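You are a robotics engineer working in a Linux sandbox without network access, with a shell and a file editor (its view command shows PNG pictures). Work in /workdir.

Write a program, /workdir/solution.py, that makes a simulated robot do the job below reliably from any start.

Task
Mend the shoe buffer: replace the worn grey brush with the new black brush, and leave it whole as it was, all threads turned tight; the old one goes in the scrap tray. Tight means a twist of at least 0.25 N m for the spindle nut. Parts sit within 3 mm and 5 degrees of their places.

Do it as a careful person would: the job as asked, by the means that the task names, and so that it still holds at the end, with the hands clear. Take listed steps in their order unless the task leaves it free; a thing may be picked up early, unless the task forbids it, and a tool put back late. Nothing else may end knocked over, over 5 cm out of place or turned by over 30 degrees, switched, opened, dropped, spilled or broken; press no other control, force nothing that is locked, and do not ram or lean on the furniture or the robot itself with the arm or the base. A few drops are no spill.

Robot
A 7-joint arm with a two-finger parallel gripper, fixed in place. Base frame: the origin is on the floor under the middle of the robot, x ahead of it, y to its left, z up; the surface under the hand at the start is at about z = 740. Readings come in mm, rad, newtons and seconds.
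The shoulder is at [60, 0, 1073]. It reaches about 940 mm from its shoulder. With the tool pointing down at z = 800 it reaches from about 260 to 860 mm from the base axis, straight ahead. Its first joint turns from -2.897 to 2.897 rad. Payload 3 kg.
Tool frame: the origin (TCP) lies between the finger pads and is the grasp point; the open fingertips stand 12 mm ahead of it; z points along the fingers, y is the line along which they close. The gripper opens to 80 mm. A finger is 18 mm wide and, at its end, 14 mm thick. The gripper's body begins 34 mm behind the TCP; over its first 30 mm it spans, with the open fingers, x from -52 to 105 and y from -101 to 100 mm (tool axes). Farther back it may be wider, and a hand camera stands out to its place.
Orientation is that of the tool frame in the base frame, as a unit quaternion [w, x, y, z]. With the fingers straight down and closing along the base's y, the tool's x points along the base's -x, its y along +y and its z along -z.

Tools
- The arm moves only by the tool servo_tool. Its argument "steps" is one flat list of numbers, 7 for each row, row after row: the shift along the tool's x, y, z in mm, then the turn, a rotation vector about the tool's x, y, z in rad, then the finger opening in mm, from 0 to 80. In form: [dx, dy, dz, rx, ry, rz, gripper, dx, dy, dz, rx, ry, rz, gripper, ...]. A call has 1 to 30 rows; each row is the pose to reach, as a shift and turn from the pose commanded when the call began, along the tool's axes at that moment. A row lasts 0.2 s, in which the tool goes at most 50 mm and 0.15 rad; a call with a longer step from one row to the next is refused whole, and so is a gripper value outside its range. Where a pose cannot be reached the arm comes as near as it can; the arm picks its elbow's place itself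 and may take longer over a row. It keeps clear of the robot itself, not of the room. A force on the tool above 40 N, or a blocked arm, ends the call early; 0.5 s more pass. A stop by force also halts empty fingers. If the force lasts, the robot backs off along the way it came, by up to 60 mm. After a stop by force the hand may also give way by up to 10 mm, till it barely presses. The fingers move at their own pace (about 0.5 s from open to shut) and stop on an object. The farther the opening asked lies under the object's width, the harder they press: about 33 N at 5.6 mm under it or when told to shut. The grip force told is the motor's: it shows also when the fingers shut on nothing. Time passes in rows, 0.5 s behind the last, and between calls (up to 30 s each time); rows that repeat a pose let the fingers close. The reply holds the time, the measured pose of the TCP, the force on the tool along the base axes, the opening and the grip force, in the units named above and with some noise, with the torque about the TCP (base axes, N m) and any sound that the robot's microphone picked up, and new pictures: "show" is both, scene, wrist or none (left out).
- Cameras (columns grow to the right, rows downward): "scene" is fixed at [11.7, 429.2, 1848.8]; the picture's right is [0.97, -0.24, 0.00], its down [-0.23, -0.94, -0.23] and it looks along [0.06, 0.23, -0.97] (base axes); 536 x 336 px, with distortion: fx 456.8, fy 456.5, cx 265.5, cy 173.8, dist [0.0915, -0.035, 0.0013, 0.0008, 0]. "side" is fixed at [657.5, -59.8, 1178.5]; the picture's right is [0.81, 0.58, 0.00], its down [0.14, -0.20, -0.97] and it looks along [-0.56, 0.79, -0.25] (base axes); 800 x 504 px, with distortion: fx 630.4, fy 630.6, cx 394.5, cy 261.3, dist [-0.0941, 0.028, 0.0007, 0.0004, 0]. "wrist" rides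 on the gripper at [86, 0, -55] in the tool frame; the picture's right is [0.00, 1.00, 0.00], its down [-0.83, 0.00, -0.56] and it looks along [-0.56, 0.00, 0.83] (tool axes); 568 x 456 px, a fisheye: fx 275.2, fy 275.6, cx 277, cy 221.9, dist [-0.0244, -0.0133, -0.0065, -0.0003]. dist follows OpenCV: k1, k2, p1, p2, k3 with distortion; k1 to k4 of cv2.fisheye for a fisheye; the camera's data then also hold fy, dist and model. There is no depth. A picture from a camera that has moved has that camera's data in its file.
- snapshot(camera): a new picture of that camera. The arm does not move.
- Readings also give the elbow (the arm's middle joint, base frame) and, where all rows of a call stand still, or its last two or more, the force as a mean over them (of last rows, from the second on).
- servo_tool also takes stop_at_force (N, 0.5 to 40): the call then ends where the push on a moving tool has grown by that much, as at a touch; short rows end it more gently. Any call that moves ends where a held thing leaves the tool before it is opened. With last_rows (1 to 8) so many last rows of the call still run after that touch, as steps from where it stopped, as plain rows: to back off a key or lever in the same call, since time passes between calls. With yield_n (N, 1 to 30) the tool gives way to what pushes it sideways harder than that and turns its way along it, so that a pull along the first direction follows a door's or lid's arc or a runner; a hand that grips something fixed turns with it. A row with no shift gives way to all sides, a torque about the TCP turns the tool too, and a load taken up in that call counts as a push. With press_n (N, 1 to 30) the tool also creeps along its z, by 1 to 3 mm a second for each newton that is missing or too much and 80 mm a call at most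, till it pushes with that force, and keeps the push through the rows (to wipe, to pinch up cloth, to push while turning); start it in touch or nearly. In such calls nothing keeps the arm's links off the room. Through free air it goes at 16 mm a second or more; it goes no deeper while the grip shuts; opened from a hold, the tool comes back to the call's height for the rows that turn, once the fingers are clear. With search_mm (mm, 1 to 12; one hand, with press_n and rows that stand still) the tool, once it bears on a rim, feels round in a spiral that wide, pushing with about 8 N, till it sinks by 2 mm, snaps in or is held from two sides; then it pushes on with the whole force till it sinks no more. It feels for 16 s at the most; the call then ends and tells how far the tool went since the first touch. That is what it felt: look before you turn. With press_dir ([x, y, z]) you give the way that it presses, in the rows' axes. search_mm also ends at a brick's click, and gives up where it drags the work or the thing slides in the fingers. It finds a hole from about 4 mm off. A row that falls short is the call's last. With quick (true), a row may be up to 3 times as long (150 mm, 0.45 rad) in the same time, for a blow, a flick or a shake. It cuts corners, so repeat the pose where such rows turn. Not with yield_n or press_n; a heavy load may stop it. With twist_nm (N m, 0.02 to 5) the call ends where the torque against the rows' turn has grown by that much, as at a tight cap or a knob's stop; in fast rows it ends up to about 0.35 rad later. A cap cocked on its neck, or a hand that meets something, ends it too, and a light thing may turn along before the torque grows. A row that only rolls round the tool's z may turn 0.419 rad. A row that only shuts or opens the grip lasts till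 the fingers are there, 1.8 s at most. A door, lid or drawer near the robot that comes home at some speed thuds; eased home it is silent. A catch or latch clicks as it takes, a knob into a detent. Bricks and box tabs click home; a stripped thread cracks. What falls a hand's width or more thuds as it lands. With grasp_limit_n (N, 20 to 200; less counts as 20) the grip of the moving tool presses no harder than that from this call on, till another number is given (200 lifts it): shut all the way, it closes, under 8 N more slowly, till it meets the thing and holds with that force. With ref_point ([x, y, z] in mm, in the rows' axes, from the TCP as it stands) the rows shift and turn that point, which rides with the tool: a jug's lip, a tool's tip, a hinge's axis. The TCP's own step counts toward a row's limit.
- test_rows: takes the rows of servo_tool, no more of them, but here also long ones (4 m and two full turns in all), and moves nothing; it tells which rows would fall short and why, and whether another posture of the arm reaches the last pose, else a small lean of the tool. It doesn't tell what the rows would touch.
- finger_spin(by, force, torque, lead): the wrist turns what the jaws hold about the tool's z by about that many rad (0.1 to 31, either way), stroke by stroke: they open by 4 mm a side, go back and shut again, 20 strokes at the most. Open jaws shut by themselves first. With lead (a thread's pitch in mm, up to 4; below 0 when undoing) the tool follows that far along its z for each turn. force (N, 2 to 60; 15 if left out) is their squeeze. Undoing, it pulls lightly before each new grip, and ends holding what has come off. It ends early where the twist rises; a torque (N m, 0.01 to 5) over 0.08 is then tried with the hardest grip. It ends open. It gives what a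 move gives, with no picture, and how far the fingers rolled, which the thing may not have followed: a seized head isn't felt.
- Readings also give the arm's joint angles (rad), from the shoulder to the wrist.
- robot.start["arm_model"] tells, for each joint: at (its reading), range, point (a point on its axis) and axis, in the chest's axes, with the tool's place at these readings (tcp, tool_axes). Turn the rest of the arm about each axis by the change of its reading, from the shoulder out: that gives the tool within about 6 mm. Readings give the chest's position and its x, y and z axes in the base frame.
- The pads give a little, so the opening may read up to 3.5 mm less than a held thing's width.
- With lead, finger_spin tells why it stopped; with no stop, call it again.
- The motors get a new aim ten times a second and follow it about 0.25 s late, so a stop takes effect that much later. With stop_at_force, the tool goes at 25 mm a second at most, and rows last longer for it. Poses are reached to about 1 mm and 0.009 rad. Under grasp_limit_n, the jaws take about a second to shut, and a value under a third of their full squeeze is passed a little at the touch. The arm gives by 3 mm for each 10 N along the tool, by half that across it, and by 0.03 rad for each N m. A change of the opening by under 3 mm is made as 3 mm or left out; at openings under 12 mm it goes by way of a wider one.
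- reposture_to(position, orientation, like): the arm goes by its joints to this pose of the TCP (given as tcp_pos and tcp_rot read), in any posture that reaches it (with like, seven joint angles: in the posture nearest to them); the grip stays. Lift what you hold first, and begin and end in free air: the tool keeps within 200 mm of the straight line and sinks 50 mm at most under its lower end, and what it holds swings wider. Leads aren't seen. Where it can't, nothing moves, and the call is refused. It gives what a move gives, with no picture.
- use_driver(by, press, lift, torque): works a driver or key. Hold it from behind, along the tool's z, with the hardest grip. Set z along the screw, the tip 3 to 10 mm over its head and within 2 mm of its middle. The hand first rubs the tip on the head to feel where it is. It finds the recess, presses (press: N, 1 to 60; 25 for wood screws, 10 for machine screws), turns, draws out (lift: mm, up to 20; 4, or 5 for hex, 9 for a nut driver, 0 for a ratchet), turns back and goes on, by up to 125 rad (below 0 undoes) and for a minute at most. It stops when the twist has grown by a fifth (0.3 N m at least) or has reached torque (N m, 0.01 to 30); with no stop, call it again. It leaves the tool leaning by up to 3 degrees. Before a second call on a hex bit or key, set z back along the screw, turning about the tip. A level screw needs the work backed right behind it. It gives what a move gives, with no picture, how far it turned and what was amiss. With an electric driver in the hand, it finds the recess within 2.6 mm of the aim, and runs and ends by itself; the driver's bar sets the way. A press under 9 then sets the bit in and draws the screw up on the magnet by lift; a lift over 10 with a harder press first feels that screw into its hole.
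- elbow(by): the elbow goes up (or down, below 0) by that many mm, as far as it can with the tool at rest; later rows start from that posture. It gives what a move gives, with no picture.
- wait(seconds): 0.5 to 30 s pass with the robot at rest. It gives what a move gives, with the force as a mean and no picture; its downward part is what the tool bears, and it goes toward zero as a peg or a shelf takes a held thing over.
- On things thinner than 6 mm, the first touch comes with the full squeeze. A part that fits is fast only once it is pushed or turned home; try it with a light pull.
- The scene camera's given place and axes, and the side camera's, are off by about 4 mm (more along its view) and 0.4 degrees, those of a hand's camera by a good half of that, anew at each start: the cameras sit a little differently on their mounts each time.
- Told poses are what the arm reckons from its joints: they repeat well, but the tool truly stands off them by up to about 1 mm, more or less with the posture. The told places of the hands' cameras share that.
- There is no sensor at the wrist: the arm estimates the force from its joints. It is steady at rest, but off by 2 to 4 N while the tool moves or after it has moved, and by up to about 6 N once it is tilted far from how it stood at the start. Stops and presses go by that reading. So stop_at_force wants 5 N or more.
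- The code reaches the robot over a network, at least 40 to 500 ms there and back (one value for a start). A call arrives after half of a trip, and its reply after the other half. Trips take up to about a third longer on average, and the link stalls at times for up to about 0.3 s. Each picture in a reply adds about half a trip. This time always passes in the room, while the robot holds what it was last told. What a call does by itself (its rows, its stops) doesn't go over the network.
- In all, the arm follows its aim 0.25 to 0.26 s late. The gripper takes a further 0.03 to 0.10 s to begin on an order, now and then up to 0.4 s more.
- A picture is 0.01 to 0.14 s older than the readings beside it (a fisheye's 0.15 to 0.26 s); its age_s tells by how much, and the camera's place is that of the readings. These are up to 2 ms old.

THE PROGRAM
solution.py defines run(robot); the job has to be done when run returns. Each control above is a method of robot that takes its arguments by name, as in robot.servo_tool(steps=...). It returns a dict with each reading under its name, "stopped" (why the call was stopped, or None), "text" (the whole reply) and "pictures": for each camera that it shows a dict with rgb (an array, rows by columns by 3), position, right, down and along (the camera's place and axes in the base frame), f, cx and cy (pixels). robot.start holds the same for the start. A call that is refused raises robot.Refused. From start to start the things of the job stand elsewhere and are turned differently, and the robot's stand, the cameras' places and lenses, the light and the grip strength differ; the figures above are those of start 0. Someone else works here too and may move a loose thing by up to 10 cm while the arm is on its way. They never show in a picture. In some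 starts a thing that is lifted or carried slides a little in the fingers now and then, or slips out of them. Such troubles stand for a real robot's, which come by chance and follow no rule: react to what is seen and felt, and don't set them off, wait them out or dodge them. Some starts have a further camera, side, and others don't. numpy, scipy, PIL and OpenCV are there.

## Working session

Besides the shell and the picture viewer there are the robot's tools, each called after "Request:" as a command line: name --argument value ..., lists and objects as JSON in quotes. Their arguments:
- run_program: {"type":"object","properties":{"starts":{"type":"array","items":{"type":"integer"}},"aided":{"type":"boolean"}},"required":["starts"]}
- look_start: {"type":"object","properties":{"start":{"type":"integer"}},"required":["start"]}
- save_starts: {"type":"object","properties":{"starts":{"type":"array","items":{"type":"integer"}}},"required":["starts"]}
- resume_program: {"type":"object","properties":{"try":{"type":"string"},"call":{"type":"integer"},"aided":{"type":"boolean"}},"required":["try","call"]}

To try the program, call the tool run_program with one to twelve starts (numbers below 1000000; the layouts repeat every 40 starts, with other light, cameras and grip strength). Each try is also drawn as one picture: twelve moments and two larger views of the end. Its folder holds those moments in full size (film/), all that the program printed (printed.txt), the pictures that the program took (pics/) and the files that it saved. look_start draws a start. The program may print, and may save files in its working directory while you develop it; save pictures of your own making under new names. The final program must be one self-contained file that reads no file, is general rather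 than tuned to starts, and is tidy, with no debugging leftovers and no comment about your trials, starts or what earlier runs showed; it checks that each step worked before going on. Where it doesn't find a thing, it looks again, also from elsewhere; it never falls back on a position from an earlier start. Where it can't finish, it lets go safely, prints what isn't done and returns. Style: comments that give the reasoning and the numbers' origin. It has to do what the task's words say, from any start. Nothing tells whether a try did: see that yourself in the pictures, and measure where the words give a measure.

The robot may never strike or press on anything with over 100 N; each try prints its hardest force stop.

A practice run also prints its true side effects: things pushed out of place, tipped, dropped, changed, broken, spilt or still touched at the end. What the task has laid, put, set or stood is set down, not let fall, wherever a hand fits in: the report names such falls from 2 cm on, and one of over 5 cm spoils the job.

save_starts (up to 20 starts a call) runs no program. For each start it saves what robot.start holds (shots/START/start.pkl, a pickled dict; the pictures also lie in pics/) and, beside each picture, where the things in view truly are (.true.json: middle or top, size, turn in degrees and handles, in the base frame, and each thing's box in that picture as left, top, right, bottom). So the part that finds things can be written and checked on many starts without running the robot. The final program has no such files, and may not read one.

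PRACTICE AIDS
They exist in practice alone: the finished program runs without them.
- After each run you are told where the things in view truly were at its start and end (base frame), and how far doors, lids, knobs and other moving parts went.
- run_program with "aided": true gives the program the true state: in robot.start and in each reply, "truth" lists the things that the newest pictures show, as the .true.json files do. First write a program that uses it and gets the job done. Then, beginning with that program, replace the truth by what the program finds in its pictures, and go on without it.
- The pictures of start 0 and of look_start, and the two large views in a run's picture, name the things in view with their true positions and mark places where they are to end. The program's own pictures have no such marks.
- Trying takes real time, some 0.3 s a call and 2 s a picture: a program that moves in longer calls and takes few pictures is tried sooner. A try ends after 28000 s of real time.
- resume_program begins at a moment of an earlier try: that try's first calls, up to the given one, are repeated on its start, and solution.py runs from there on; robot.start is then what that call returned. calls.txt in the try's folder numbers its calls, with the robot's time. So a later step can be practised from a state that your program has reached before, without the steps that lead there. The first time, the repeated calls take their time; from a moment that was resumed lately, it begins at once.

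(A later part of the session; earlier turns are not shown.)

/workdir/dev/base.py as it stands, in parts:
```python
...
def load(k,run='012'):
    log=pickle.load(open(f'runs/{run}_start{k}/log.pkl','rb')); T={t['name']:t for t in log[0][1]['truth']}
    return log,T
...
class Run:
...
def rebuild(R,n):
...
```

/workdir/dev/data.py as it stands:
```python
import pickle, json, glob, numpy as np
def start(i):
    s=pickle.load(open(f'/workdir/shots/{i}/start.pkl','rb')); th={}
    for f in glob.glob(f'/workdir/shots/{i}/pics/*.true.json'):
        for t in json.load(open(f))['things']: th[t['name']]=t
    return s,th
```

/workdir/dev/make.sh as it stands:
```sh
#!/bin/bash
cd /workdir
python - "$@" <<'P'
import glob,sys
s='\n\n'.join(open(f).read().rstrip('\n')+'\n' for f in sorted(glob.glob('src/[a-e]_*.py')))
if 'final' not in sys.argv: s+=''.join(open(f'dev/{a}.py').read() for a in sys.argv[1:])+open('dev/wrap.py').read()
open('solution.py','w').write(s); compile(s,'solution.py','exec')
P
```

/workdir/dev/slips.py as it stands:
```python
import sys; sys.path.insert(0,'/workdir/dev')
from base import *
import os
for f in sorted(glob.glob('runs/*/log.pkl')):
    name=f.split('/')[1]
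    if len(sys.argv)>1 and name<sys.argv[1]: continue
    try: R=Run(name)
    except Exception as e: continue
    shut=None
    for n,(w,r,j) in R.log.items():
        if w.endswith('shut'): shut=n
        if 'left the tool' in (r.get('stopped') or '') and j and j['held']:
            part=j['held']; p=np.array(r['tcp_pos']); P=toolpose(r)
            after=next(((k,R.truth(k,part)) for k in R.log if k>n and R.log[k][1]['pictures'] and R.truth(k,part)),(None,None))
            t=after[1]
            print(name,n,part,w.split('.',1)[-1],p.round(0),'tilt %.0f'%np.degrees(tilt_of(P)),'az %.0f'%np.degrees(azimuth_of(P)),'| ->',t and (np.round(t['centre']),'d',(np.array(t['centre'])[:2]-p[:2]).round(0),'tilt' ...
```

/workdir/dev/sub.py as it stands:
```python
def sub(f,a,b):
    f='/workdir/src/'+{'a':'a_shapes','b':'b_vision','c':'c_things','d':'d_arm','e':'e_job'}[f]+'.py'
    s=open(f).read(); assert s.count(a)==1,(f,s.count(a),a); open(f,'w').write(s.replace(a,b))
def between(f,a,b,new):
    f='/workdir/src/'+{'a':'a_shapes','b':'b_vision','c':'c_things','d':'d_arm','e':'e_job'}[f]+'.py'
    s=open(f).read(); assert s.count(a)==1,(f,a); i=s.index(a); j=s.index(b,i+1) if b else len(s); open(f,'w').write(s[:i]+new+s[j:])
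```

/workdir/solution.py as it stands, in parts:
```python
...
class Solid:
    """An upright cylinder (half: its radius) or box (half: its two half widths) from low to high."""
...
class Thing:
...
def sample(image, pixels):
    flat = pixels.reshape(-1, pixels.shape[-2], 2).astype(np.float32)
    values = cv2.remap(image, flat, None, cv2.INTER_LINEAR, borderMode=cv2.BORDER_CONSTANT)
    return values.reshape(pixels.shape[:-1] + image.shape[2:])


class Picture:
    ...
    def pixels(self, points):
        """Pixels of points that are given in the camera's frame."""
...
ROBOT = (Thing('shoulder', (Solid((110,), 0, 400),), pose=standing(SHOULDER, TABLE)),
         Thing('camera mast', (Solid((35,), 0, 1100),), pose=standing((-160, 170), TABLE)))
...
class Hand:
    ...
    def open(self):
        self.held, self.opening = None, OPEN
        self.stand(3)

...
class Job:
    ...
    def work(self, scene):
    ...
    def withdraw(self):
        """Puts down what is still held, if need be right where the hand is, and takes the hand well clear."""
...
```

Request:
run_program --starts '[1036,1039,4,21,5,30,31,20,1033,1041,1043,1042]' --aided true

```text
start 1036: the program ran to its end; ended at 914 s after 238 calls; force stops 0; side effects: none; picture: runs/027_start1036/film.png
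truly, at the start (base frame, mm): black brush middle [731.0, 127.0, 759.0], turned 167.0 degrees; polishing disc middle [640.0, 380.0, 871.0], turned -90.0 degrees; clamp plate middle [640.0, 380.0, 891.0], turned -90.0 degrees; spindle nut middle [640.0, 380.0, 905.0], turned -90.0 degrees; worn grey brush middle [640.0, 380.0, 821.0], turned -90.0 degrees; scrap top [565.0, 190.0, 744.0], turned -90.0 degrees
truly, at the end (base frame, mm): black brush middle [640.0, 380.0, 821.0], turned -180.0 degrees; polishing disc middle [640.0, 380.0, 871.0], turned -90.0 degrees; clamp plate middle [640.0, 380.0, 891.0], turned -90.0 degrees; spindle nut middle [640.0, 380.0, 905.0], turned -65.0 degrees; worn grey brush middle [566.0, 190.0, 763.0], turned -120.0 degrees; scrap top [565.0, 190.0, 744.0], turned -90.0 degrees; shoe buffer leaflet middle [882.0, 514.0, 873.0], turned -72.0 degrees; scrap tray middle [565.0, 190.0, 752.0], turned -90.0 degrees
Setback: the black brush needs another grip
Setback: the polishing disc has been moved
Done: the black brush is on, the nut is tight and the worn brush is in the tray.

start 1039: the program ran to its end; ended at 828 s after 204 calls; force stops 0; side effects: none; picture: runs/027_start1039/film.png
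truly, at the start (base frame, mm): black brush middle [768.0, 210.0, 759.0], turned -66.0 degrees; spindle spacer middle [690.0, 380.0, 848.0], turned -90.0 degrees; polishing disc middle [690.0, 380.0, 871.0], turned -90.0 degrees; clamp plate middle [690.0, 380.0, 891.0], turned -90.0 degrees; spindle nut middle [690.0, 380.0, 905.0], turned -90.0 degrees; worn grey brush middle [690.0, 380.0, 821.0], turned -90.0 degrees; scrap top [615.0, 190.0, 744.0], turned -90.0 degrees
truly, at the end (base frame, mm): black brush middle [690.0, 380.0, 821.0], turned -89.0 degrees; spindle spacer middle [690.0, 380.0, 848.0], turned -90.0 degrees; polishing disc middle [690.0, 380.0, 871.0], turned -91.0 degrees; clamp plate middle [690.0, 380.0, 891.0], turned -90.0 degrees; spindle nut middle [690.0, 380.0, 905.0], turned -23.0 degrees; worn grey brush middle [616.0, 191.0, 763.0], turned -120.0 degrees; scrap top [615.0, 190.0, 744.0], turned -90.0 degrees; shoe buffer leaflet middle [966.0, 431.0, 873.0], turned -95.0 degrees; scrap tray middle [615.0, 190.0, 752.0], turned -90.0 degrees
Done: the black brush is on, the nut is tight and the worn brush is in the tray.

start 4: the program ran to its end; ended at 890 s after 226 calls; force stops 0; side effects: none; picture: runs/027_start4/film.png
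truly, at the start (base frame, mm): black brush middle [864.0, 40.0, 759.0], turned -147.0 degrees; spindle spacer middle [740.0, 280.0, 848.0], turned -90.0 degrees; polishing disc middle [740.0, 280.0, 871.0], turned -90.0 degrees; clamp plate middle [740.0, 280.0, 891.0], turned -90.0 degrees; spindle nut middle [740.0, 280.0, 905.0], turned -90.0 degrees; worn grey brush middle [740.0, 280.0, 821.0], turned -90.0 degrees; scrap top [665.0, 90.0, 744.0], turned -90.0 degrees
truly, at the end (base frame, mm): black brush middle [740.0, 280.0, 821.0], turned -180.0 degrees; spindle spacer middle [740.0, 281.0, 848.0], turned -90.0 degrees; polishing disc middle [740.0, 280.0, 871.0], turned -90.0 degrees; clamp plate middle [740.0, 280.0, 891.0], turned -90.0 degrees; spindle nut middle [740.0, 280.0, 905.0], turned -120.0 degrees; worn grey brush middle [666.0, 90.0, 763.0], turned -120.0 degrees; scrap top [665.0, 90.0, 744.0], turned -90.0 degrees; scrap tray middle [665.0, 90.0, 752.0], turned -90.0 degrees; shoe buffer leaflet middle [1021.0, 372.0, 873.0], turned -89.0 degrees
Setback: the fingers shut to 0.0 mm, which is not the spindle nut
Done: the black brush is on, the nut is tight and the worn brush is in the tray.

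start 21: the program ran to its end; ended at 661 s after 200 calls; force stops 0; side effects: none; picture: runs/027_start21/film.png
truly, at the start (base frame, mm): black brush middle [890.0, 30.0, 759.0], turned -83.0 degrees; polishing disc middle [790.0, 180.0, 871.0], turned -90.0 degrees; clamp plate middle [790.0, 180.0, 891.0], turned -90.0 degrees; spindle nut middle [790.0, 180.0, 905.0], turned -90.0 degrees; worn grey brush middle [790.0, 180.0, 821.0], turned -90.0 degrees; scrap top [715.0, -10.0, 744.0], turned -90.0 degrees; scrap tray middle [715.0, -10.0, 752.0], turned -90.0 degrees
truly, at the end (base frame, mm): black brush middle [936.0, -39.0, 759.0], turned -81.0 degrees; spindle spacer middle [610.0, 181.0, 748.0], turned -91.0 degrees; polishing disc middle [580.0, 300.0, 755.0], turned -74.0 degrees; clamp plate middle [610.0, 420.0, 745.0], turned -75.0 degrees; spindle nut middle [675.0, 359.0, 749.0], turned -68.0 degrees; worn grey brush middle [715.0, -9.0, 763.0], turned -90.0 degrees; scrap top [715.0, -10.0, 744.0], turned -90.0 degrees; scrap tray middle [715.0, -10.0, 752.0], turned -90.0 degrees; shoe buffer leaflet middle [1097.0, 162.0, 873.0], turned -87.0 degrees
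Setback: the spindle nut has left the fingers
Setback: the spindle nut has left the fingers
Setback: the black brush is not where it was
"solution.py", line 350, in merits
    merit = merit + (picture.contrast(*picture.normals(in_camera, *outline)) - expected).sum(1)
                     ~~~~~~~~~~~~~~~~^^^^^^^^^^^^^^^^^^^^^^^^^^^^^^^^^^^^^^^
  File "solution.py", line 291, in contrast
    one, other = sample(self.rgb, at + across), sample(self.rgb, at - across)
                 ~~~~~~^^^^^^^^^^^^^^^^^^^^^^^
  File "solution.py", line 213, in sample
    flat = pixels.reshape(-1, pixels.shape[-2], 2).astype(np.float32)
           ~~~~~~~~~~~~~~^^^^^^^^^^^^^^^^^^^^^^^^^
ValueError: cannot reshape array of size 0 into shape (0,2)

start 5: the program ran to its end; ended at 872 s after 226 calls; force stops 0; side effects: none; picture: runs/027_start5/film.png
truly, at the start (base frame, mm): black brush middle [749.0, 262.0, 759.0], turned -109.0 degrees; spindle spacer middle [640.0, 380.0, 848.0], turned -90.0 degrees; polishing disc middle [640.0, 380.0, 871.0], turned -90.0 degrees; clamp plate middle [640.0, 380.0, 891.0], turned -90.0 degrees; spindle nut middle [640.0, 380.0, 905.0], turned -90.0 degrees; worn grey brush middle [640.0, 380.0, 821.0], turned -90.0 degrees; scrap top [565.0, 190.0, 744.0], turned -90.0 degrees
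truly, at the end (base frame, mm): black brush middle [640.0, 381.0, 821.0], turned -90.0 degrees; spindle spacer middle [639.0, 380.0, 848.0], turned -90.0 degrees; polishing disc middle [640.0, 380.0, 871.0], turned -90.0 degrees; clamp plate middle [640.0, 380.0, 891.0], turned -91.0 degrees; spindle nut middle [640.0, 380.0, 905.0], turned -157.0 degrees; worn grey brush middle [565.0, 192.0, 763.0], turned -120.0 degrees; scrap top [565.0, 190.0, 744.0], turned -90.0 degrees; scrap tray middle [565.0, 190.0, 752.0], turned -90.0 degrees; shoe buffer leaflet middle [941.0, 460.0, 873.0], turned -86.0 degrees
Setback: the spindle nut has left the fingers
Done: the black brush is on, the nut is tight and the worn brush is in the tray.

start 30: the program ran to its end; ended at 784 s after 205 calls; force stops 0; side effects: none; picture: runs/027_start30/film.png
truly, at the start (base frame, mm): black brush middle [679.0, 531.0, 759.0], turned 105.0 degrees; polishing disc middle [467.0, 580.0, 871.0], turned -45.0 degrees; clamp plate middle [467.0, 580.0, 891.0], turned -45.0 degrees; spindle nut middle [467.0, 580.0, 905.0], turned -45.0 degrees; worn grey brush middle [467.0, 580.0, 821.0], turned -45.0 degrees; scrap top [548.0, 392.0, 744.0], turned -45.0 degrees
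truly, at the end (base frame, mm): black brush middle [467.0, 580.0, 821.0], turned 45.0 degrees; polishing disc middle [467.0, 580.0, 871.0], turned -45.0 degrees; clamp plate middle [467.0, 579.0, 891.0], turned -45.0 degrees; spindle nut middle [467.0, 580.0, 905.0], turned -139.0 degrees; worn grey brush middle [548.0, 393.0, 763.0], turned -59.0 degrees; scrap top [548.0, 392.0, 744.0], turned -45.0 degrees; shoe buffer leaflet middle [505.0, 809.0, 873.0], turned -46.0 degrees; scrap tray middle [548.0, 392.0, 752.0], turned -45.0 degrees
Done: the black brush is on, the nut is tight and the worn brush is in the tray.

start 31: the program ran to its end; ended at 2066 s after 689 calls; force stops 0; side effects: none; picture: runs/027_start31/film.png
truly, at the start (base frame, mm): black brush middle [924.0, 175.0, 759.0], turned -138.0 degrees; polishing disc middle [740.0, 380.0, 871.0], turned -90.0 degrees; clamp plate middle [740.0, 380.0, 891.0], turned -90.0 degrees; spindle nut middle [740.0, 380.0, 905.0], turned -90.0 degrees; worn grey brush middle [740.0, 380.0, 821.0], turned -90.0 degrees; scrap top [665.0, 190.0, 744.0], turned -90.0 degrees
truly, at the end (base frame, mm): black brush middle [740.0, 380.0, 821.0], turned -179.0 degrees; spindle spacer middle [740.0, 380.0, 848.0], turned -93.0 degrees; polishing disc middle [679.0, 461.0, 759.0], turned -40.0 degrees; clamp plate middle [770.0, 51.0, 745.0], turned -135.0 degrees; spindle nut middle [560.0, 500.0, 749.0], turned -40.0 degrees; worn grey brush middle [667.0, 189.0, 763.0], turned -113.0 degrees; scrap top [665.0, 190.0, 744.0], turned -90.0 degrees
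Setback: the polishing disc has left the fingers
Setback: the polishing disc was not found
Setback: the polishing disc was not found
Setback: the polishing disc is not where it was
Setback: the polishing disc was not found
Setback: the polishing disc was not found
Setback: the polishing disc was not found
Setback: the polishing disc is not where it was
Setback: the fingers shut to 0.0 mm, which is not the polishing disc
Setback: the polishing disc was not found
Stopped, since too much went wrong. Not done: polishing disc to the spindle, clamp plate to the spindle, spindle nut to the spindle, and tightening the nut.

start 20: the program ran to its end; ended at 833 s after 217 calls; force stops 0; side effects: none; picture: runs/027_start20/film.png
truly, at the start (base frame, mm): black brush middle [800.0, -50.0, 759.0], turned -11.0 degrees; polishing disc middle [690.0, 180.0, 871.0], turned -90.0 degrees; clamp plate middle [690.0, 180.0, 891.0], turned -90.0 degrees; spindle nut middle [690.0, 180.0, 905.0], turned -90.0 degrees; worn grey brush middle [690.0, 180.0, 821.0], turned -90.0 degrees; scrap top [615.0, -10.0, 744.0], turned -90.0 degrees; scrap tray middle [615.0, -10.0, 752.0], turned -90.0 degrees
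truly, at the end (base frame, mm): black brush middle [690.0, 181.0, 821.0], turned 0.0 degrees; polishing disc middle [690.0, 180.0, 871.0], turned -90.0 degrees; clamp plate middle [690.0, 181.0, 891.0], turned -89.0 degrees; spindle nut middle [690.0, 180.0, 905.0], turned -21.0 degrees; worn grey brush middle [617.0, -9.0, 763.0], turned -104.0 degrees; scrap top [615.0, -10.0, 744.0], turned -90.0 degrees; shoe buffer leaflet middle [916.0, 338.0, 873.0], turned -95.0 degrees; scrap tray middle [615.0, -10.0, 752.0], turned -90.0 degrees
Done: the black brush is on, the nut is tight and the worn brush is in the tray.

start 1033: the program ran to its end; ended at 774 s after 204 calls; force stops 0; side effects: none; picture: runs/027_start1033/film.png
truly, at the start (base frame, mm): black brush middle [788.0, 115.0, 759.0], turned 30.0 degrees; spindle spacer middle [690.0, 330.0, 848.0], turned -90.0 degrees; polishing disc middle [690.0, 330.0, 871.0], turned -90.0 degrees; clamp plate middle [690.0, 330.0, 891.0], turned -90.0 degrees; spindle nut middle [690.0, 330.0, 905.0], turned -90.0 degrees; worn grey brush middle [690.0, 330.0, 821.0], turned -90.0 degrees; scrap top [615.0, 140.0, 744.0], turned -90.0 degrees
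truly, at the end (base frame, mm): black brush middle [690.0, 330.0, 821.0], turned 0.0 degrees; spindle spacer middle [690.0, 330.0, 848.0], turned -88.0 degrees; polishing disc middle [690.0, 330.0, 871.0], turned -90.0 degrees; clamp plate middle [690.0, 331.0, 891.0], turned -90.0 degrees; spindle nut middle [690.0, 330.0, 905.0], turned -17.0 degrees; worn grey brush middle [620.0, 142.0, 763.0], turned -135.0 degrees; scrap top [615.0, 140.0, 744.0], turned -90.0 degrees; shoe buffer leaflet middle [913.0, 440.0, 873.0], turned -77.0 degrees; scrap tray middle [615.0, 140.0, 752.0], turned -90.0 degrees
Done: the black brush is on, the nut is tight and the worn brush is in the tray.

start 1041: the program ran to its end; ended at 791 s after 210 calls; force stops 2, the hardest at 40 N; side effects: none; picture: runs/027_start1041/film.png
truly, at the start (base frame, mm): black brush middle [722.0, 110.0, 759.0], turned 127.0 degrees; spindle spacer middle [640.0, 230.0, 848.0], turned -90.0 degrees; polishing disc middle [640.0, 230.0, 871.0], turned -90.0 degrees; clamp plate middle [640.0, 230.0, 891.0], turned -90.0 degrees; spindle nut middle [640.0, 230.0, 905.0], turned -90.0 degrees; worn grey brush middle [640.0, 230.0, 821.0], turned -90.0 degrees; scrap top [565.0, 40.0, 744.0], turned -90.0 degrees
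truly, at the end (base frame, mm): black brush middle [640.0, 230.0, 821.0], turned -180.0 degrees; spindle spacer middle [640.0, 230.0, 848.0], turned 0.0 degrees; polishing disc middle [640.0, 231.0, 871.0], turned -90.0 degrees; clamp plate middle [640.0, 230.0, 891.0], turned -90.0 degrees; spindle nut middle [640.0, 230.0, 905.0], turned -104.0 degrees; worn grey brush middle [566.0, 41.0, 763.0], turned -106.0 degrees; scrap top [565.0, 40.0, 744.0], turned -90.0 degrees; shoe buffer leaflet middle [921.0, 196.0, 873.0], turned -90.0 degrees; scrap tray middle [565.0, 40.0, 752.0], turned -90.0 degrees
Done: the black brush is on, the nut is tight and the worn brush is in the tray.

start 1043: the program ran to its end; ended at 776 s after 210 calls; force stops 0; side effects: none; picture: runs/027_start1043/film.png
truly, at the start (base frame, mm): black brush middle [424.0, 706.0, 759.0], turned -152.0 degrees; polishing disc middle [70.0, 690.0, 871.0], turned 0.0 degrees; clamp plate middle [70.0, 690.0, 891.0], turned 0.0 degrees; spindle nut middle [70.0, 690.0, 905.0], turned 0.0 degrees; worn grey brush middle [70.0, 690.0, 821.0], turned 0.0 degrees; scrap top [260.0, 615.0, 744.0], turned 0.0 degrees
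truly, at the end (base frame, mm): black brush middle [71.0, 690.0, 821.0], turned 179.0 degrees; polishing disc middle [70.0, 690.0, 871.0], turned 0.0 degrees; clamp plate middle [70.0, 690.0, 891.0], turned 0.0 degrees; spindle nut middle [70.0, 690.0, 905.0], turned -61.0 degrees; worn grey brush middle [261.0, 616.0, 763.0], turned -30.0 degrees; scrap top [260.0, 615.0, 744.0], turned 0.0 degrees; shoe buffer leaflet middle [-45.0, 909.0, 873.0], turned 17.0 degrees; scrap tray middle [260.0, 615.0, 752.0], turned 0.0 degrees
Done: the black brush is on, the nut is tight and the worn brush is in the tray.

start 1042: the program ran to its end; ended at 888 s after 327 calls; force stops 0; side effects: none; picture: runs/027_start1042/film.png
truly, at the start (base frame, mm): black brush middle [605.0, -543.0, 759.0], turned 59.0 degrees; spindle spacer middle [650.0, -325.0, 848.0], turned -135.0 degrees; polishing disc middle [650.0, -325.0, 871.0], turned -135.0 degrees; clamp plate middle [650.0, -325.0, 891.0], turned -135.0 degrees; spindle nut middle [650.0, -325.0, 905.0], turned -135.0 degrees; worn grey brush middle [650.0, -325.0, 821.0], turned -135.0 degrees; scrap top [463.0, -407.0, 744.0], turned -135.0 degrees
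truly, at the end (base frame, mm): black brush middle [650.0, -326.0, 821.0], turned -45.0 degrees; spindle spacer middle [651.0, -326.0, 848.0], turned -136.0 degrees; polishing disc middle [650.0, -326.0, 871.0], turned -136.0 degrees; clamp plate middle [650.0, -325.0, 891.0], turned -135.0 degrees; spindle nut middle [181.0, 83.0, 55.0], turned 165.0 degrees; worn grey brush middle [463.0, -408.0, 763.0], turned -134.0 degrees; scrap top [463.0, -407.0, 744.0], turned -135.0 degrees
Setback: the spindle nut has left the fingers
Setback: the spindle nut was not found
Setback: the spindle nut was not found
Setback: the spindle nut was not found
Setback: the spindle nut was not found
Setback: the spindle nut was not found
Setback: the spindle nut was not found
Stopped, since too much went wrong. Not done: spindle nut to the spindle, and tightening the nut.
```

```bash
cd /workdir; python dev/slips.py 027 | cut -c1-220; echo; echo == 1042; grep -B12 -A3 "SETBACK the spindle nut has left" runs/027_start1042/trace.txt | cut -c1-230; echo == 31; grep -B12 -A22 "SETBACK the polishing disc has left" runs/027_start31/trace.txt | cut -c1-230; echo == 1041; grep -n -B8 -A6 "stopped" runs/027_start1041/trace.txt | grep -v plan | cut -c1-260 | head -90
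```

```text
027_start1042 178 spindle nut mount.carry.travel [ 689. -260.  946.] tilt 0 az -158 | -> (array([181.,  83.,  55.]), 'd', array([-508.,  342.]), 'tilt', 180)
027_start21 37 spindle nut park.lay.carry.travel [706. 306. 945.] tilt -0 az 31 | -> (array([700., 540., 749.]), 'd', array([ -6., 234.]), 'tilt', 180)
027_start21 75 spindle nut park.lay.travel [668. 362. 799.] tilt 51 az -30 | -> (array([558., 417., 749.]), 'd', array([-110.,   55.]), 'tilt', 180)
027_start31 148 polishing disc mount.carry.travel [737. 380. 962.] tilt -0 az 10 | -> (array([679., 461., 759.]), 'd', array([-58.,  80.]), 'tilt', 167)
027_start5 184 spindle nut take.rise.travel [520. 530. 875.] tilt -0 az -38 | -> (array([528., 530., 749.]), 'd', array([ 8., -0.]), 'tilt', 0)

== 1042
171 550.2 move.take.approach.relocate.look.look [ 741.6 -177.   946.1] az -154 t -0.2 F [-0.7  0.   1.3] w 69.6 |  
       locate spindle nut [ 741.6 -176.8  739.9] lean 0.0 share 0.91 err [ 0.6 -0.8 -0.1] yaw -39.1 true tilt 0
172 553.1 move.take.approach.close_in.travel [ 741.7 -177.5  799.5] az -154 t -0.1 F [0.9 0.1 0.6] w 69.6 |  
173 553.9 move.take.approach.close_in.relocate.look.look [ 741.7 -177.5  799.7] az -154 t -0.1 F [0.9 0.2 0.6] w 69.6 |  
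       locate spindle nut [ 741.2 -176.9  739.8] lean 0.0 share 0.89 err [ 0.2 -0.9 -0.2] yaw 13.7 true tilt 0
174 558.0 move.take.approach.close_in.feel [ 740.6 -177.   753.7] az -154 t 0.0 F [-0.1  0.4  0.2] w 69.6 |  
175 559.6 move.take.shut [ 740.6 -177.   753.6] az -154 t 0.0 F [0.  0.5 0.1] w 36.5 |  
176 563.8 move.take.rise.travel [ 740.9 -176.   945.9] az -154 t 0.0 F [-1.8 -2.3  1.5] w 36.5 |  
177 564.5 move.measure_grip.look.look [ 740.9 -176.   945.8] az -154 t 0.0 F [-1.8 -2.3  1.5] w 36.5 |  
       locate_held spindle nut [ 742.6 -176.1  931.7] lean 0.0 share 0.71 in tool [-1.5 -0.9 14.1] err [ 0.6 -1.1 -0.3] yaw 13.7 true tilt 0
       plan 24 feasible 11 best 0.05 0.2s
178 566.7 move.mount.carry.travel [ 689.4 -259.5  945.5] az -158 t 0.0 F [-0.5  0.4  0.9] w 0.0 | stopped in row 5: the held thing left the tool; the commande heard: thud stopped in row 5: the held thing left the tool; the command
  SETBACK the spindle nut has left the fingers
179 568.2 rise.open [ 689.6 -259.4  945.8] az -158 t -0.0 F [-0.8  0.6  0.7] w 69.8 |  heard: thud
       plan 2 feasible 1 best 0.09 0.1s
180 570.7 search.likely_places.look_at.go.travel [ 596.6 -221.5 1060. ] az 157 t -0.2 F [-0.7 -0.9  0. ] w 69.8 |  
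== 31
141 507.7 move.take.approach.relocate.look.look [467.1 590.3 964.3] az -36 t -0.1 F [1.3 0.8 0. ] w 69.9 |  
       locate polishing disc [466.8 590.6 740. ] lean 0.0 share 0.93 err [-2.2 -0.4  0. ] yaw 0.2 true tilt 0
142 510.9 move.take.approach.close_in.travel [466.1 590.6 816.7] az -36 t 0.1 F [1.4 0.9 0.8] w 69.9 |  
143 511.9 move.take.approach.close_in.relocate.look.look [466.1 590.5 816.6] az -36 t 0.1 F [1.4 0.9 0.9] w 69.9 |  
       locate polishing disc [467.2 590.7 740.1] lean 0.0 share 0.97 err [-1.8 -0.3  0.1] yaw 0.5 true tilt 0
144 516.1 move.take.approach.close_in.feel [466.9 590.1 771.7] az -36 t 0.1 F [1.  1.4 1.8] w 69.9 |  
145 518.0 move.take.shut [467.  590.1 771.8] az -36 t 0.1 F [0.9 1.4 1.7] w 28.9 |  
146 522.1 move.take.rise.travel [467.8 590.2 964. ] az -36 t 0.1 F [ 0.7  1.  -1.5] w 28.9 |  
147 523.1 move.measure_grip.look.look [467.8 590.2 963.9] az -36 t 0.1 F [ 0.6  1.  -1.5] w 28.9 |  
       locate_held polishing disc [467.6 589.  932.4] lean 0.0 share 0.37 in tool [ 0.5  1.1 31.5] err [-1.4 -0.   0.4] yaw 0.3 true tilt 0
       plan 8 feasible 4 best 0.32 0.1s
148 526.8 move.mount.carry.travel [737.2 380.5 961.8] az 10 t -0.2 F [ 1.3  1.1 -0.2] w 0.0 | stopped in row 11: the held thing left the tool; the command heard: thud stopped in row 11: the held thing left the tool; the commanded 
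  SETBACK the polishing disc has left the fingers
149 528.5 rise.open [737.2 380.5 961.7] az 9 t -0.1 F [1.4 1.1 0.5] w 69.9 |  
       plan 2 feasible 1 best 0.28 0.1s
150 534.3 search.likely_places.look_at.go.travel [ 650.4  331.  1060.5] az -150 t -0.1 F [ 2.3  1.  -0.3] w 69.9 |  
151 535.2 search.likely_places.look_at.look.look [ 650.5  331.1 1060.5] az -150 t -0.1 F [ 2.3  1.  -0.2] w 69.9 |  
       plan 48 feasible 0 best inf 0.1s
       plan 48 feasible 0 best inf 0.1s
       plan 48 feasible 6 best 0.04 0.1s
152 537.9 search.examine.go.travel [741.9 268.1 964.1] az -165 t 0.5 F [0.4 1.  0.4] w 69.9 |  
153 538.9 search.examine.look.look [741.7 268.4 964.5] az -165 t 0.3 F [0.4 1.  0.6] w 69.9 |  
       plan 48 feasible 0 best inf 0.1s
       plan 46 feasible 0 best inf 0.1s
       plan 42 feasible 3 best 0.07 0.1s
154 541.4 search.examine.go.travel [793.5 179.6 964.8] az -135 t -0.1 F [0.7 0.7 0.8] w 69.9 |  
155 542.4 search.examine.look.look [793.4 179.8 964.8] az -135 t -0.1 F [0.7 0.8 0.7] w 69.9 |  
       locate polishing disc None
       plan 48 feasible 23 best 0.18 0.2s
156 548.2 search.examine.go.travel [737.2 380.4 966.3] az -120 t -0.1 F [ 0.7  1.3 -0.7] w 69.9 |  
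157 549.1 search.examine.look.look [737.3 380.2 966.3] az -120 t -0.1 F [ 0.8  1.3 -0.7] w 69.9 |  
       plan 26 feasible 12 best 0.28 0.1s
158 553.3 search.examine.go.travel [737.3 380.4 964. ] az 150 t 0.0 F [1.2 0.3 0.3] w 69.9 |  
159 554.2 search.examine.look.look [737.4 380.4 964.1] az 150 t 0.0 F [1.2 0.3 0.3] w 69.9 |  
       locate polishing disc None
== 1041
40- 29 190.5 move.take.unscrew.approach.travel [640.  229.5 946.5] az 36 t 0.1 F [ 0.5 -0.7  1. ] w 70.3 |  
41- 30 191.4 move.take.unscrew.approach.relocate.look.look [640.  229.5 946.3] az 36 t 0.1 F [ 0.5 -0.7  0.7] w 70.3 |  
42-       locate_on_spindle spindle nut [639.2 229.7 901.8] lean 0.0 share 0.75 err [-0.8 -0.3 -0.2] yaw 7.9 true tilt 0
43- 31 192.6 move.take.unscrew.approach.close_in.travel [638.6 229.8 960.9] az 36 t 0.1 F [0.6 0.  0.4] w 70.3 |  
44- 32 193.4 move.take.unscrew.approach.close_in.relocate.look.look [638.7 229.9 961. ] az 36 t 0.1 F [ 0.3 -0.1  0.3] w 70.3 |  
45-       locate_on_spindle spindle nut [640.  229.8 902.7] lean 0.0 share 0.72 err [-0.  -0.2  0.7] yaw 7.9 true tilt 0
46- 33 197.4 move.take.unscrew.approach.close_in.feel [639.8 229.7 916.6] az 36 t 0.1 F [1.9 0.  2.3] w 70.3 |  
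47: 34 241.7 move.take.unscrew.spin [640.5 230.3 923.6] az 67 t -0.3 F [ 0.9 -0.9  0. ] w 36.3 | it has come off its thread and is still held fingers rolled: -9.948 strokes: 4 stopped: it has come off its thread and is still held
48- 35 243.1 move.take.unscrew.shut [640.5 230.3 923.5] az 67 t -0.3 F [ 0.6 -1.  -0.1] w 36.3 |  
49- 36 244.4 move.take.rise.travel [640.2 230.3 945.8] az 67 t -0.3 F [ 0.7 -0.9 -0.1] w 36.3 |  
50- 37 245.2 move.measure_grip.look.look [640.2 230.3 945.9] az 67 t -0.3 F [ 0.8 -0.8 -0.3] w 36.3 |  
51-       locate_held spindle nut [638.4 229.3 930.9] lean 0.5 share 0.66 in tool [-1.5 -1.4 15. ] err [-1.6 -0.6 -0.1] yaw -44.6 true tilt 1
53- 38 248.3 move.park.lay.carry.travel [490.8 289.1 947. ] az 30 t 0.2 F [ 1.6 -0.1 -0.3] w 36.3 |  
--
137- 96 380.1 move.take.rise.travel [637.6 232.1 972.7] az -60 t 44.7 F [ 1.7 -1.2 -0.4] w 35.0 |  
138- 97 381.0 move.measure_grip.look.look [637.7 232.1 972.6] az -60 t 44.7 F [ 1.8 -1.3 -0.5] w 35.0 |  
139-       locate_held worn grey brush [638.4 229.2 932.7] lean 0.3 share 0.92 in tool [-26.1   0.9  30.4] err [-0.5 -0.8  0.7] yaw -0.3 true tilt 0
141- 98 383.8 move.scrap.lay.carry.travel [565.1  43.5 972.8] az -75 t 45.2 F [ 0.4 -0.2 -1. ] w 35.0 |  
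142- 99 386.3 move.scrap.lay.travel [564.3  42.8 828.6] az -75 t 45.1 F [ 1.3 -1.  -0.8] w 35.0 |  
143-100 387.1 move.scrap.lay.measure_grip.look.look [564.3  42.9 828.8] az -75 t 45.1 F [ 1.4 -1.1 -0.8] w 35.0 |  
144-       locate_held worn grey brush [563.6  38.9 789.4] lean 0.6 share 0.91 in tool [-25.3   1.4  30.4] err [-1.2 -0.   1.4] yaw 0.4 true tilt 1
145:101 392.1 move.scrap.lay.feel [565.   43.6 784.5] az -75 t 45.0 F [ 0.5 -0.4  2.8] w 35.0 | stopped in row 17: the force on the tool changed by as much  stopped in row 17: the force on the tool changed by as much as was asked; the commanded pose now lies o
146-102 393.6 move.scrap.lay.open [565.   43.6 784.5] az -75 t 45.0 F [ 0.7 -0.8  2.2] w 70.0 |  
147-103 397.2 move.scrap.lay.rise.travel [564.8  43.6 944.9] az -75 t 45.0 F [ 1.9 -0.4  0.1] w 70.0 |  
148-104 398.0 move.scrap.look [564.9  43.7 944.8] az -75 t 45.0 F [ 1.9 -0.5  0.2] w 70.0 |  
149-       locate scrap tray [563.5  40.2 739.8] lean 0.0 share 1.00 err [-1.5  0.2 -0.2] yaw -0.1 true tilt 0
150-       locate worn grey brush [564.7  40.1 744. ] lean 0.0 share 0.95 err [-1.3 -0.9 -0. ] yaw -0.4 true tilt 0
--
210-146 507.7 move.measure_grip.look.look [488.8 500.1 963.9] az 176 t -0.0 F [ 0.1 -1.2 -1. ] w 29.5 |  
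211-       locate_held polishing disc [488.6 499.8 927.9] lean 0.1 share 0.37 in tool [ 0.1 -0.3 36. ] err [-0.4 -0.2  0.9] yaw 0.3 true tilt 0
213-147 511.6 move.mount.carry.travel [639.9 229.  967.6] az 127 t -0.1 F [-0.4 -0.4  0.5] w 29.5 |  
214-148 512.5 move.mount.measure_grip.look.look [639.8 229.3 967.6] az 127 t -0.0 F [-0.2 -0.5  0.5] w 29.5 |  
215-       locate_held polishing disc [638.9 228.6 931.6] lean 0.3 share 0.39 in tool [-0.  -1.3 36. ] err [-1.2 -0.4  0.6] yaw 0.5 true tilt 0
216-149 514.5 move.mount.slide_on.settle.travel [640.  230.6 951.9] az 126 t 0.3 F [-0.1 -1.8  2.1] w 29.5 |  
217-150 515.5 move.mount.slide_on.settle.travel [640.  230.7 951.5] az 127 t 0.3 F [-0.1 -2.1  1.9] w 29.5 |  
218:151 519.2 move.mount.slide_on.feel [640.  230.5 928.1] az 127 t 0.3 F [ 0.6 -0.8  0.2] w 33.8 | stopped in row 15: the force on the tool changed by as much  stopped in row 15: the force on the tool changed by as much as was asked; the commanded pose now li
219:152 522.3 move.mount.slide_on.press_down [639.9 230.8 892.9] az 127 t 0.1 F [ 1.1 -0.8  0.4] w 34.6 | stopped in row 3: the force on the tool passed its limit at  stops so far: 1, the hardest at 40 N stopped in row 3: the force on the tool passed its limit
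220-153 523.3 move.mount.slide_on.feel [640.  230.9 892.9] az 127 t 0.1 F [-0.2 -1.2  4.8] w 34.6 |  stops so far: 1, the hardest at 40 N
221-154 525.2 move.mount.open [639.9 230.9 892.9] az 127 t 0.1 F [1.9 0.4 1.1] w 69.7 |  stops so far: 1, the hardest at 40 N
222-155 527.1 move.mount.rise.travel [639.4 231.  943. ] az 127 t 0.1 F [0.1 0.8 0.1] w 69.7 |  stops so far: 1, the hardest at 40 N
223-156 527.9 move.mount.relocate.look.look [639.5 231.1 942.9] az 127 t 0.1 F [-0.1  0.7  0.2] w 69.7 |  stops so far: 1, the hardest at 40 N
224-       locate_on_spindle polishing disc [639.4 229.9 855.9] lean 0.0 share 0.80 err [-0.6 -1.1 -0.1] yaw -0.1 true tilt 0
--
262-182 582.7 move.mount.carry.travel [638.3 228.6 945.7] az -166 t -0.4 F [-0.7 -0.3  0.4] w 36.9 |  stops so far: 1, the hardest at 40 N
263-183 583.5 move.mount.measure_grip.look.look [638.  228.9 945.8] az -166 t -0.4 F [-0.6 -0.2  0.7] w 36.9 |  stops so far: 1, the hardest at 40 N
264-       locate_held spindle nut [639.2 229.4 931.5] lean 0.4 share 0.69 in tool [-1.2  0.2 14.3] err [ 0.1 -0.6 -0.5] yaw -11.4 true tilt 0
265-184 585.5 move.mount.slide_on.settle.travel [638.4 230.2 930.4] az 170 t 0.1 F [ 0.5 -0.6  0.9] w 36.9 |  stops so far: 1, the hardest at 40 N
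266-185 586.6 move.mount.slide_on.settle.travel [638.5 230.2 930.3] az 170 t 0.1 F [ 0.6 -0.1  0.6] w 36.9 |  stops so far: 1, the hardest at 40 N
267-186 587.6 move.mount.slide_on.settle.travel [637.2 229.1 930.1] az 171 t -0.3 F [ 1.4  0.7 -0.3] w 36.9 |  stops so far: 1, the hardest at 40 N
268-187 588.6 move.mount.slide_on.settle.travel [638.3 230.3 930.1] az 170 t 0.1 F [0.9 0.3 0.8] w 36.9 |  stops so far: 1, the hardest at 40 N
269-188 589.7 move.mount.slide_on.settle.travel [637.9 229.  930. ] az 171 t -0.5 F [0.8 0.3 0.1] w 36.9 |  stops so far: 1, the hardest at 40 N
270:189 592.0 move.mount.slide_on.feel [638.6 230.2 917.3] az 170 t 0.0 F [ 0.8 -0.2  1.8] w 36.7 | stopped in row 8: the force on the tool changed by as much a stops so far: 1, the hardest at 40 N stopped in row 8: the force on the tool changed by as much as 
271:190 649.8 move.mount.tighten.spin [640.1 229.8 913.5] az -110 t 0.2 F [ 1.8 -0.7  0. ] w 37.0 | the force on the tool passed its limit at 40 N (the readings stops so far: 2, the hardest at 40 N stopped: the force on the tool passed its limit at 40 N (the r
272-191 651.1 move.mount.tighten.rise.open [640.1 229.8 913.5] az -110 t 0.2 F [ 1.4 -0.4  0.3] w 70.0 |  stops so far: 2, the hardest at 40 N
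273-192 652.5 move.mount.tighten.rise.travel [640.7 229.7 944.9] az -110 t 0.2 F [-0.6 -0.5  0.8] w 70.0 |  stops so far: 2, the hardest at 40 N
275-193 654.1 move.mount.tighten.approach.travel [639.4 230.  945.8] az -110 t 0.0 F [ 0.4 -0.9  0.9] w 70.0 |  stops so far: 2, the hardest at 40 N
276-194 655.0 move.mount.tighten.approach.relocate.look.look [639.4 230.  945.7] az -110 t 0.0 F [ 0.5 -0.8  0.7] w 70.0 |  stops so far: 2, the hardest at 40 N
277-       locate_on_spindle spindle nut [639.2 229.8 900.5] lean 0.0 share 0.81 err [-0.8 -0.2  0.5] yaw -28.1 true tilt 0
--
286-201 731.8 move.mount.tighten.approach.travel [639.  229.4 945.5] az 111 t -0.0 F [ 0.1 -1.4  1.7] w 70.4 |  stops so far: 2, the hardest at 40 N
287-202 732.6 move.mount.tighten.approach.relocate.look.look [638.9 229.5 945.4] az 111 t -0.0 F [ 0.4 -1.3  1.5] w 70.4 |  stops so far: 2, the hardest at 40 N
288-       locate_on_spindle spindle nut [638.4 230.7 897.7] lean 0.0 share 0.75 err [-1.6  0.7  0.7] yaw -25.1 true tilt 0
289-203 733.8 move.mount.tighten.approach.close_in.travel [638.9 231.2 956.6] az 111 t 0.0 F [-0.4 -0.5  0. ] w 70.4 |  stops so far: 2, the hardest at 40 N
290-204 734.7 move.mount.tighten.approach.close_in.relocate.look.look [638.9 230.8 957.7] az 111 t 0.0 F [-0.4 -0.8 -0.6] w 70.4 |  stops so far: 2, the hardest at 40 N
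291-       locate_on_spindle spindle nut [639.1 229.8 896.6] lean 0.0 share 0.80 err [-0.9 -0.2 -0.4] yaw -25.1 true tilt 0
292-205 738.9 move.mount.tighten.approach.close_in.feel [639.2 229.3 910. ] az 111 t -0.0 F [0.2 0.2 2.1] w 70.4 |  stops so far: 2, the hardest at 40 N
293:206 786.0 move.mount.tighten.spin [640.2 229.8 909.3] az -149 t 0.2 F [ 1.   0.4 -0.4] w 57.3 | the twist at the wrist rose to the torque asked for stops so far: 2, the hardest at 40 N fingers rolled: 5.131 strokes: 5 stopped: the twist at the wrist rose t
294-207 787.4 move.mount.tighten.rise.open [640.2 229.8 909.3] az -149 t 0.2 F [ 0.7  0.1 -0.6] w 70.3 |  stops so far: 2, the hardest at 40 N
295-208 788.9 move.mount.tighten.rise.travel [640.  229.6 945.3] az -149 t 0.2 F [ 0.5 -0.8 -1.2] w 70.3 |  stops so far: 2, the hardest at 40 N
296-209 789.7 move.mount.tighten.relocate.look.look [640.  229.7 945.1] az -149 t 0.2 F [ 0.4 -0.7 -1.4] w 70.3 |  stops so far: 2, the hardest at 40 N
297-       locate_on_spindle spindle nut [639.2 229.8 895.7] lean 0.0 share 0.82 err [-0.8 -0.2 -0.3] yaw 13.9 true tilt 0
298-210 791.3 withdraw.travel [ 640.3  230.2 1019.6] az -149 t 0.2 F [0.1 1.2 1.4] w 70.3 |  stops so far: 2, the hardest at 40 N
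299-cpu 28 s
```

View /workdir/runs/027_start31/film.png

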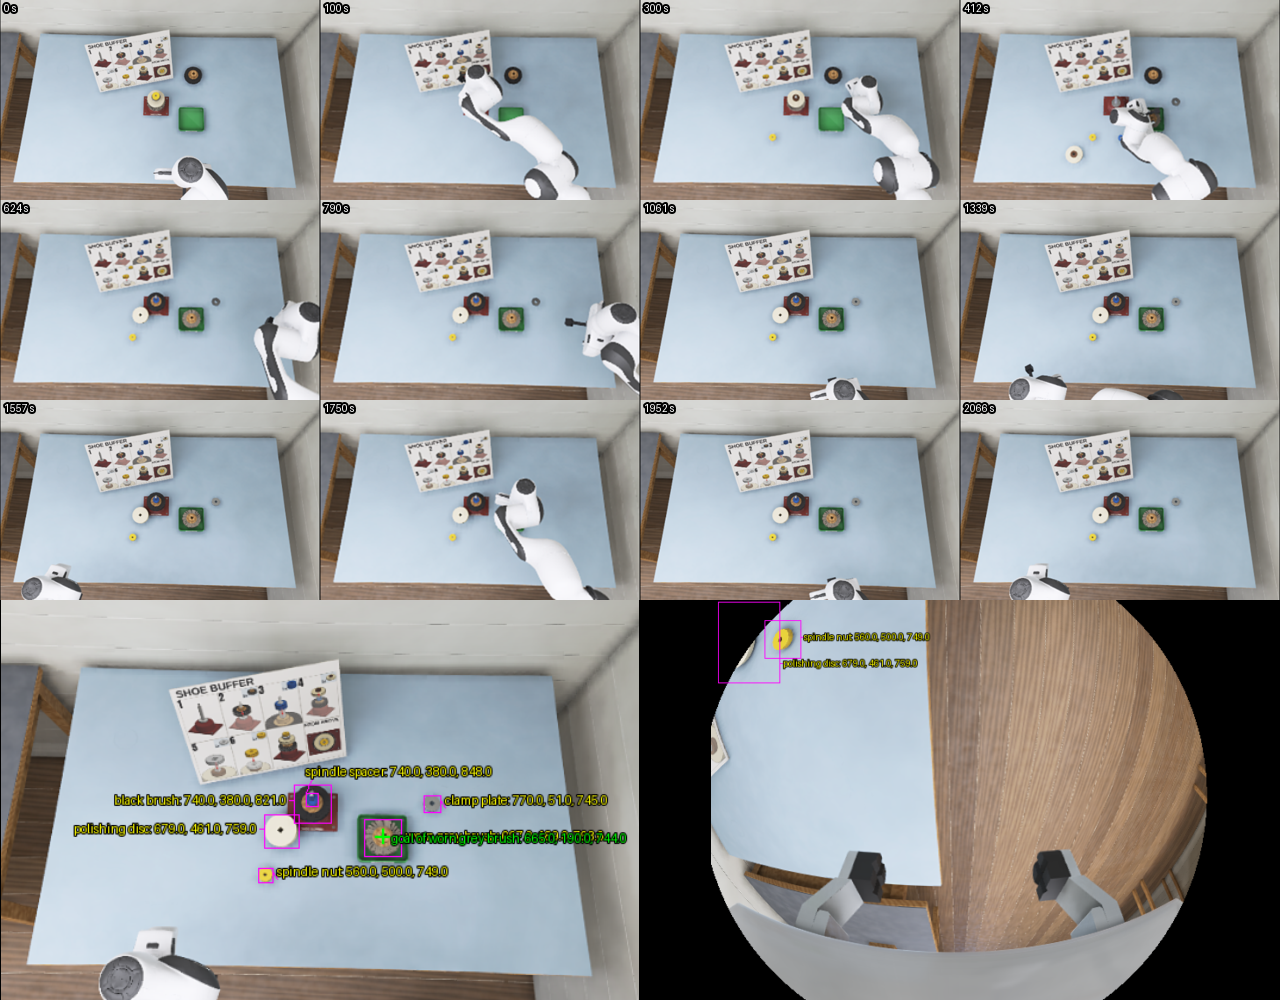

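```bash
cd /workdir; python - <<'P'
exec(open('/workdir/dev/sub.py').read())
between('b',"def sample(image, pixels):","class Picture:",'''def sample(image, pixels):
    shape = pixels.shape[:-1] + image.shape[2:]
    if not pixels.size:     # seen from some sides, a thing shows none of its edges
        return np.zeros(shape)
    flat = pixels.reshape(-1, pixels.shape[-2], 2).astype(np.float32)
    return cv2.remap(image, flat, None, cv2.INTER_LINEAR, borderMode=cv2.BORDER_CONSTANT).reshape(shape)


''')
P
cat > dev/mkresume.py <<'P'
# usage: mkresume.py RUN CALL [experiment]  -> solution.py that goes on from that call
import sys,base64,os; sys.path.insert(0,'/workdir/dev')
from base import *
R=Run(sys.argv[1]); n=int(sys.argv[2])
if os.path.exists(R.dir+'/state.pkl'): st=pickle.load(open(R.dir+'/state.pkl','rb'))
else:
    job=rebuild(R,n); st=dict(start={k:R.start[k] for k in ('arm_model','chest position')},leaflet=job.fixtures[-1].pose,spots=job.spots)
st['j']=R.log[n+1][2] if n+1 in R.log else R.log[n][2]
code=f'''
# ======== dev: resume
import base64, pickle
_st = pickle.loads(base64.b64decode({base64.b64encode(pickle.dumps(st))!r}))
pickle.dump(_st, open('state.pkl', 'wb'))
def restore(robot):
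    class R:
        start = {{**robot.start, **_st['start']}}; Refused = robot.Refused
        def __getattr__(s, name): return getattr(robot, name)
    job = Job(R()); j = _st['j']
    job.hand.mount, job.base.pose, job.grip, job.spots = j['mount'], j['base'], j['grip'], _st['spots']
    job.fixtures = [*ROBOT, Thing('leaflet', (Solid((215, 159), -150, 8),), pose=_st['leaflet'])]
    for t in (*job.parts, job.tray):
        t.pose, t.place = j['poses'][t.name]
        if t.name == j['held']: job.hand.held = t; job.hand.opening = 0.0
    return job
def experiment(job): pass
def run(robot):
    job = restore(robot)
    try:
        experiment(job)
        job.work(None); print('Done')
    except Stuck as reason: print('Stopped', reason)
    job.withdraw()
'''
if len(sys.argv)>3: code+=open(f'/workdir/dev/{sys.argv[3]}.py').read()
open('/workdir/dev/_resume.py','w').write(code); os.system('/workdir/dev/make.sh _resume')
P
grep -n "SETBACK the black" -B3 -A12 runs/027_start21/trace.txt | cut -c1-160; grep -n "scrap.look" -A4 runs/027_start20/trace.txt runs/027_start1039/trace.txt| cut -c1-180
```

```text
276-191 641.2 move.take.approach.close_in.relocate.look.look [889.2  27.5 825.6] az 56 t 45.0 F [1.  0.3 3.5] w 70.1 |  
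277-       locate black brush None
278-       locate black brush None
279:  SETBACK the black brush is not where it was
280-192 644.4 rise.travel [888.7  27.6 945.5] az 56 t 45.0 F [1.2 0.4 2.3] w 70.1 |  
281-       plan 2 feasible 0 best inf 0.0s
282-193 647.9 search.likely_places.look_at.go_home.travel [ 539.6   18.5 1099.6] az 56 t 44.9 F [ 2.3 -0.7  2.2] w 70.1 |  
283-194 650.9 search.likely_places.look_at.go_home.reposture [ 540.    17.3 1099.8] az -178 t 0.2 F [0.7 0.2 0.4] w 70.1 |  
284-       plan 2 feasible 1 best 0.11 0.1s
285-195 653.5 search.likely_places.look_at.go.travel [ 759.7   23.9 1061. ] az -178 t -0.0 F [ 0.6 -0.8 -0.2] w 70.1 |  
286-196 654.4 search.likely_places.look_at.look.look [ 759.5   23.9 1061.3] az -178 t -0.1 F [ 0.6 -0.7 -0.2] w 70.1 |  
287-       plan 48 feasible 0 best inf 0.1s
288-       plan 48 feasible 5 best 0.56 0.1s
289-197 657.0 search.examine.go.travel [841.6 -39.6 965.2] az -180 t -0.1 F [-1.  -0.5 -0.7] w 70.1 |  
290-198 657.9 search.examine.look.look [841.6 -40.1 965.4] az -180 t -0.1 F [-0.9 -0.5 -0.5] w 70.1 |  
291-       plan 42 feasible 0 best inf 0.0s
runs/027_start20/trace.txt:147:103 422.2 move.scrap.look [615.5  -6.4 942.8] az -75 t 45.2 F [ 1.1  0.4 -2.9] w 70.0 |  
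runs/027_start20/trace.txt-148-       locate scrap tray [614.8  -7.7 740.1] lean 0.0 share 1.00 err [-0.2  2.3  0.1] yaw 0.0 true tilt 0
runs/027_start20/trace.txt-149-       locate worn grey brush [617.   -7.5 743.9] lean 0.0 share 0.98 err [ 0.   1.5 -0.1] yaw -0.7 true tilt 0
runs/027_start20/trace.txt-150-       plan 384 feasible 15 best 0.29 1.1s
runs/027_start20/trace.txt-151-104 426.4 move.take.approach.travel [802.1 -46.3 971.8] az -68 t 44.6 F [ 0.1 -0.4 -0.1] w 70.0 |  
--
runs/027_start1039/trace.txt:147:103 431.0 move.scrap.look [615.8 192.8 944.9] az -75 t 45.1 F [ 0.4  1.  -0.8] w 70.3 |  
runs/027_start1039/trace.txt-148-       locate scrap tray [617.9 193.1 739.9] lean 0.0 share 0.81 err [ 2.9  3.1 -0.1] yaw -0.0 true tilt 0
runs/027_start1039/trace.txt-149-       locate worn grey brush [616.6 191.2 743.9] lean 0.0 share 0.98 err [ 0.6  0.2 -0.1] yaw 0.7 true tilt 0
runs/027_start1039/trace.txt-150-       plan 384 feasible 11 best 0.84 1.1s
runs/027_start1039/trace.txt-151-104 435.6 move.take.approach.travel [766.6 210.6 972.8] az -27 t 44.9 F [0.8 0.1 0.3] w 70.3 |  
```

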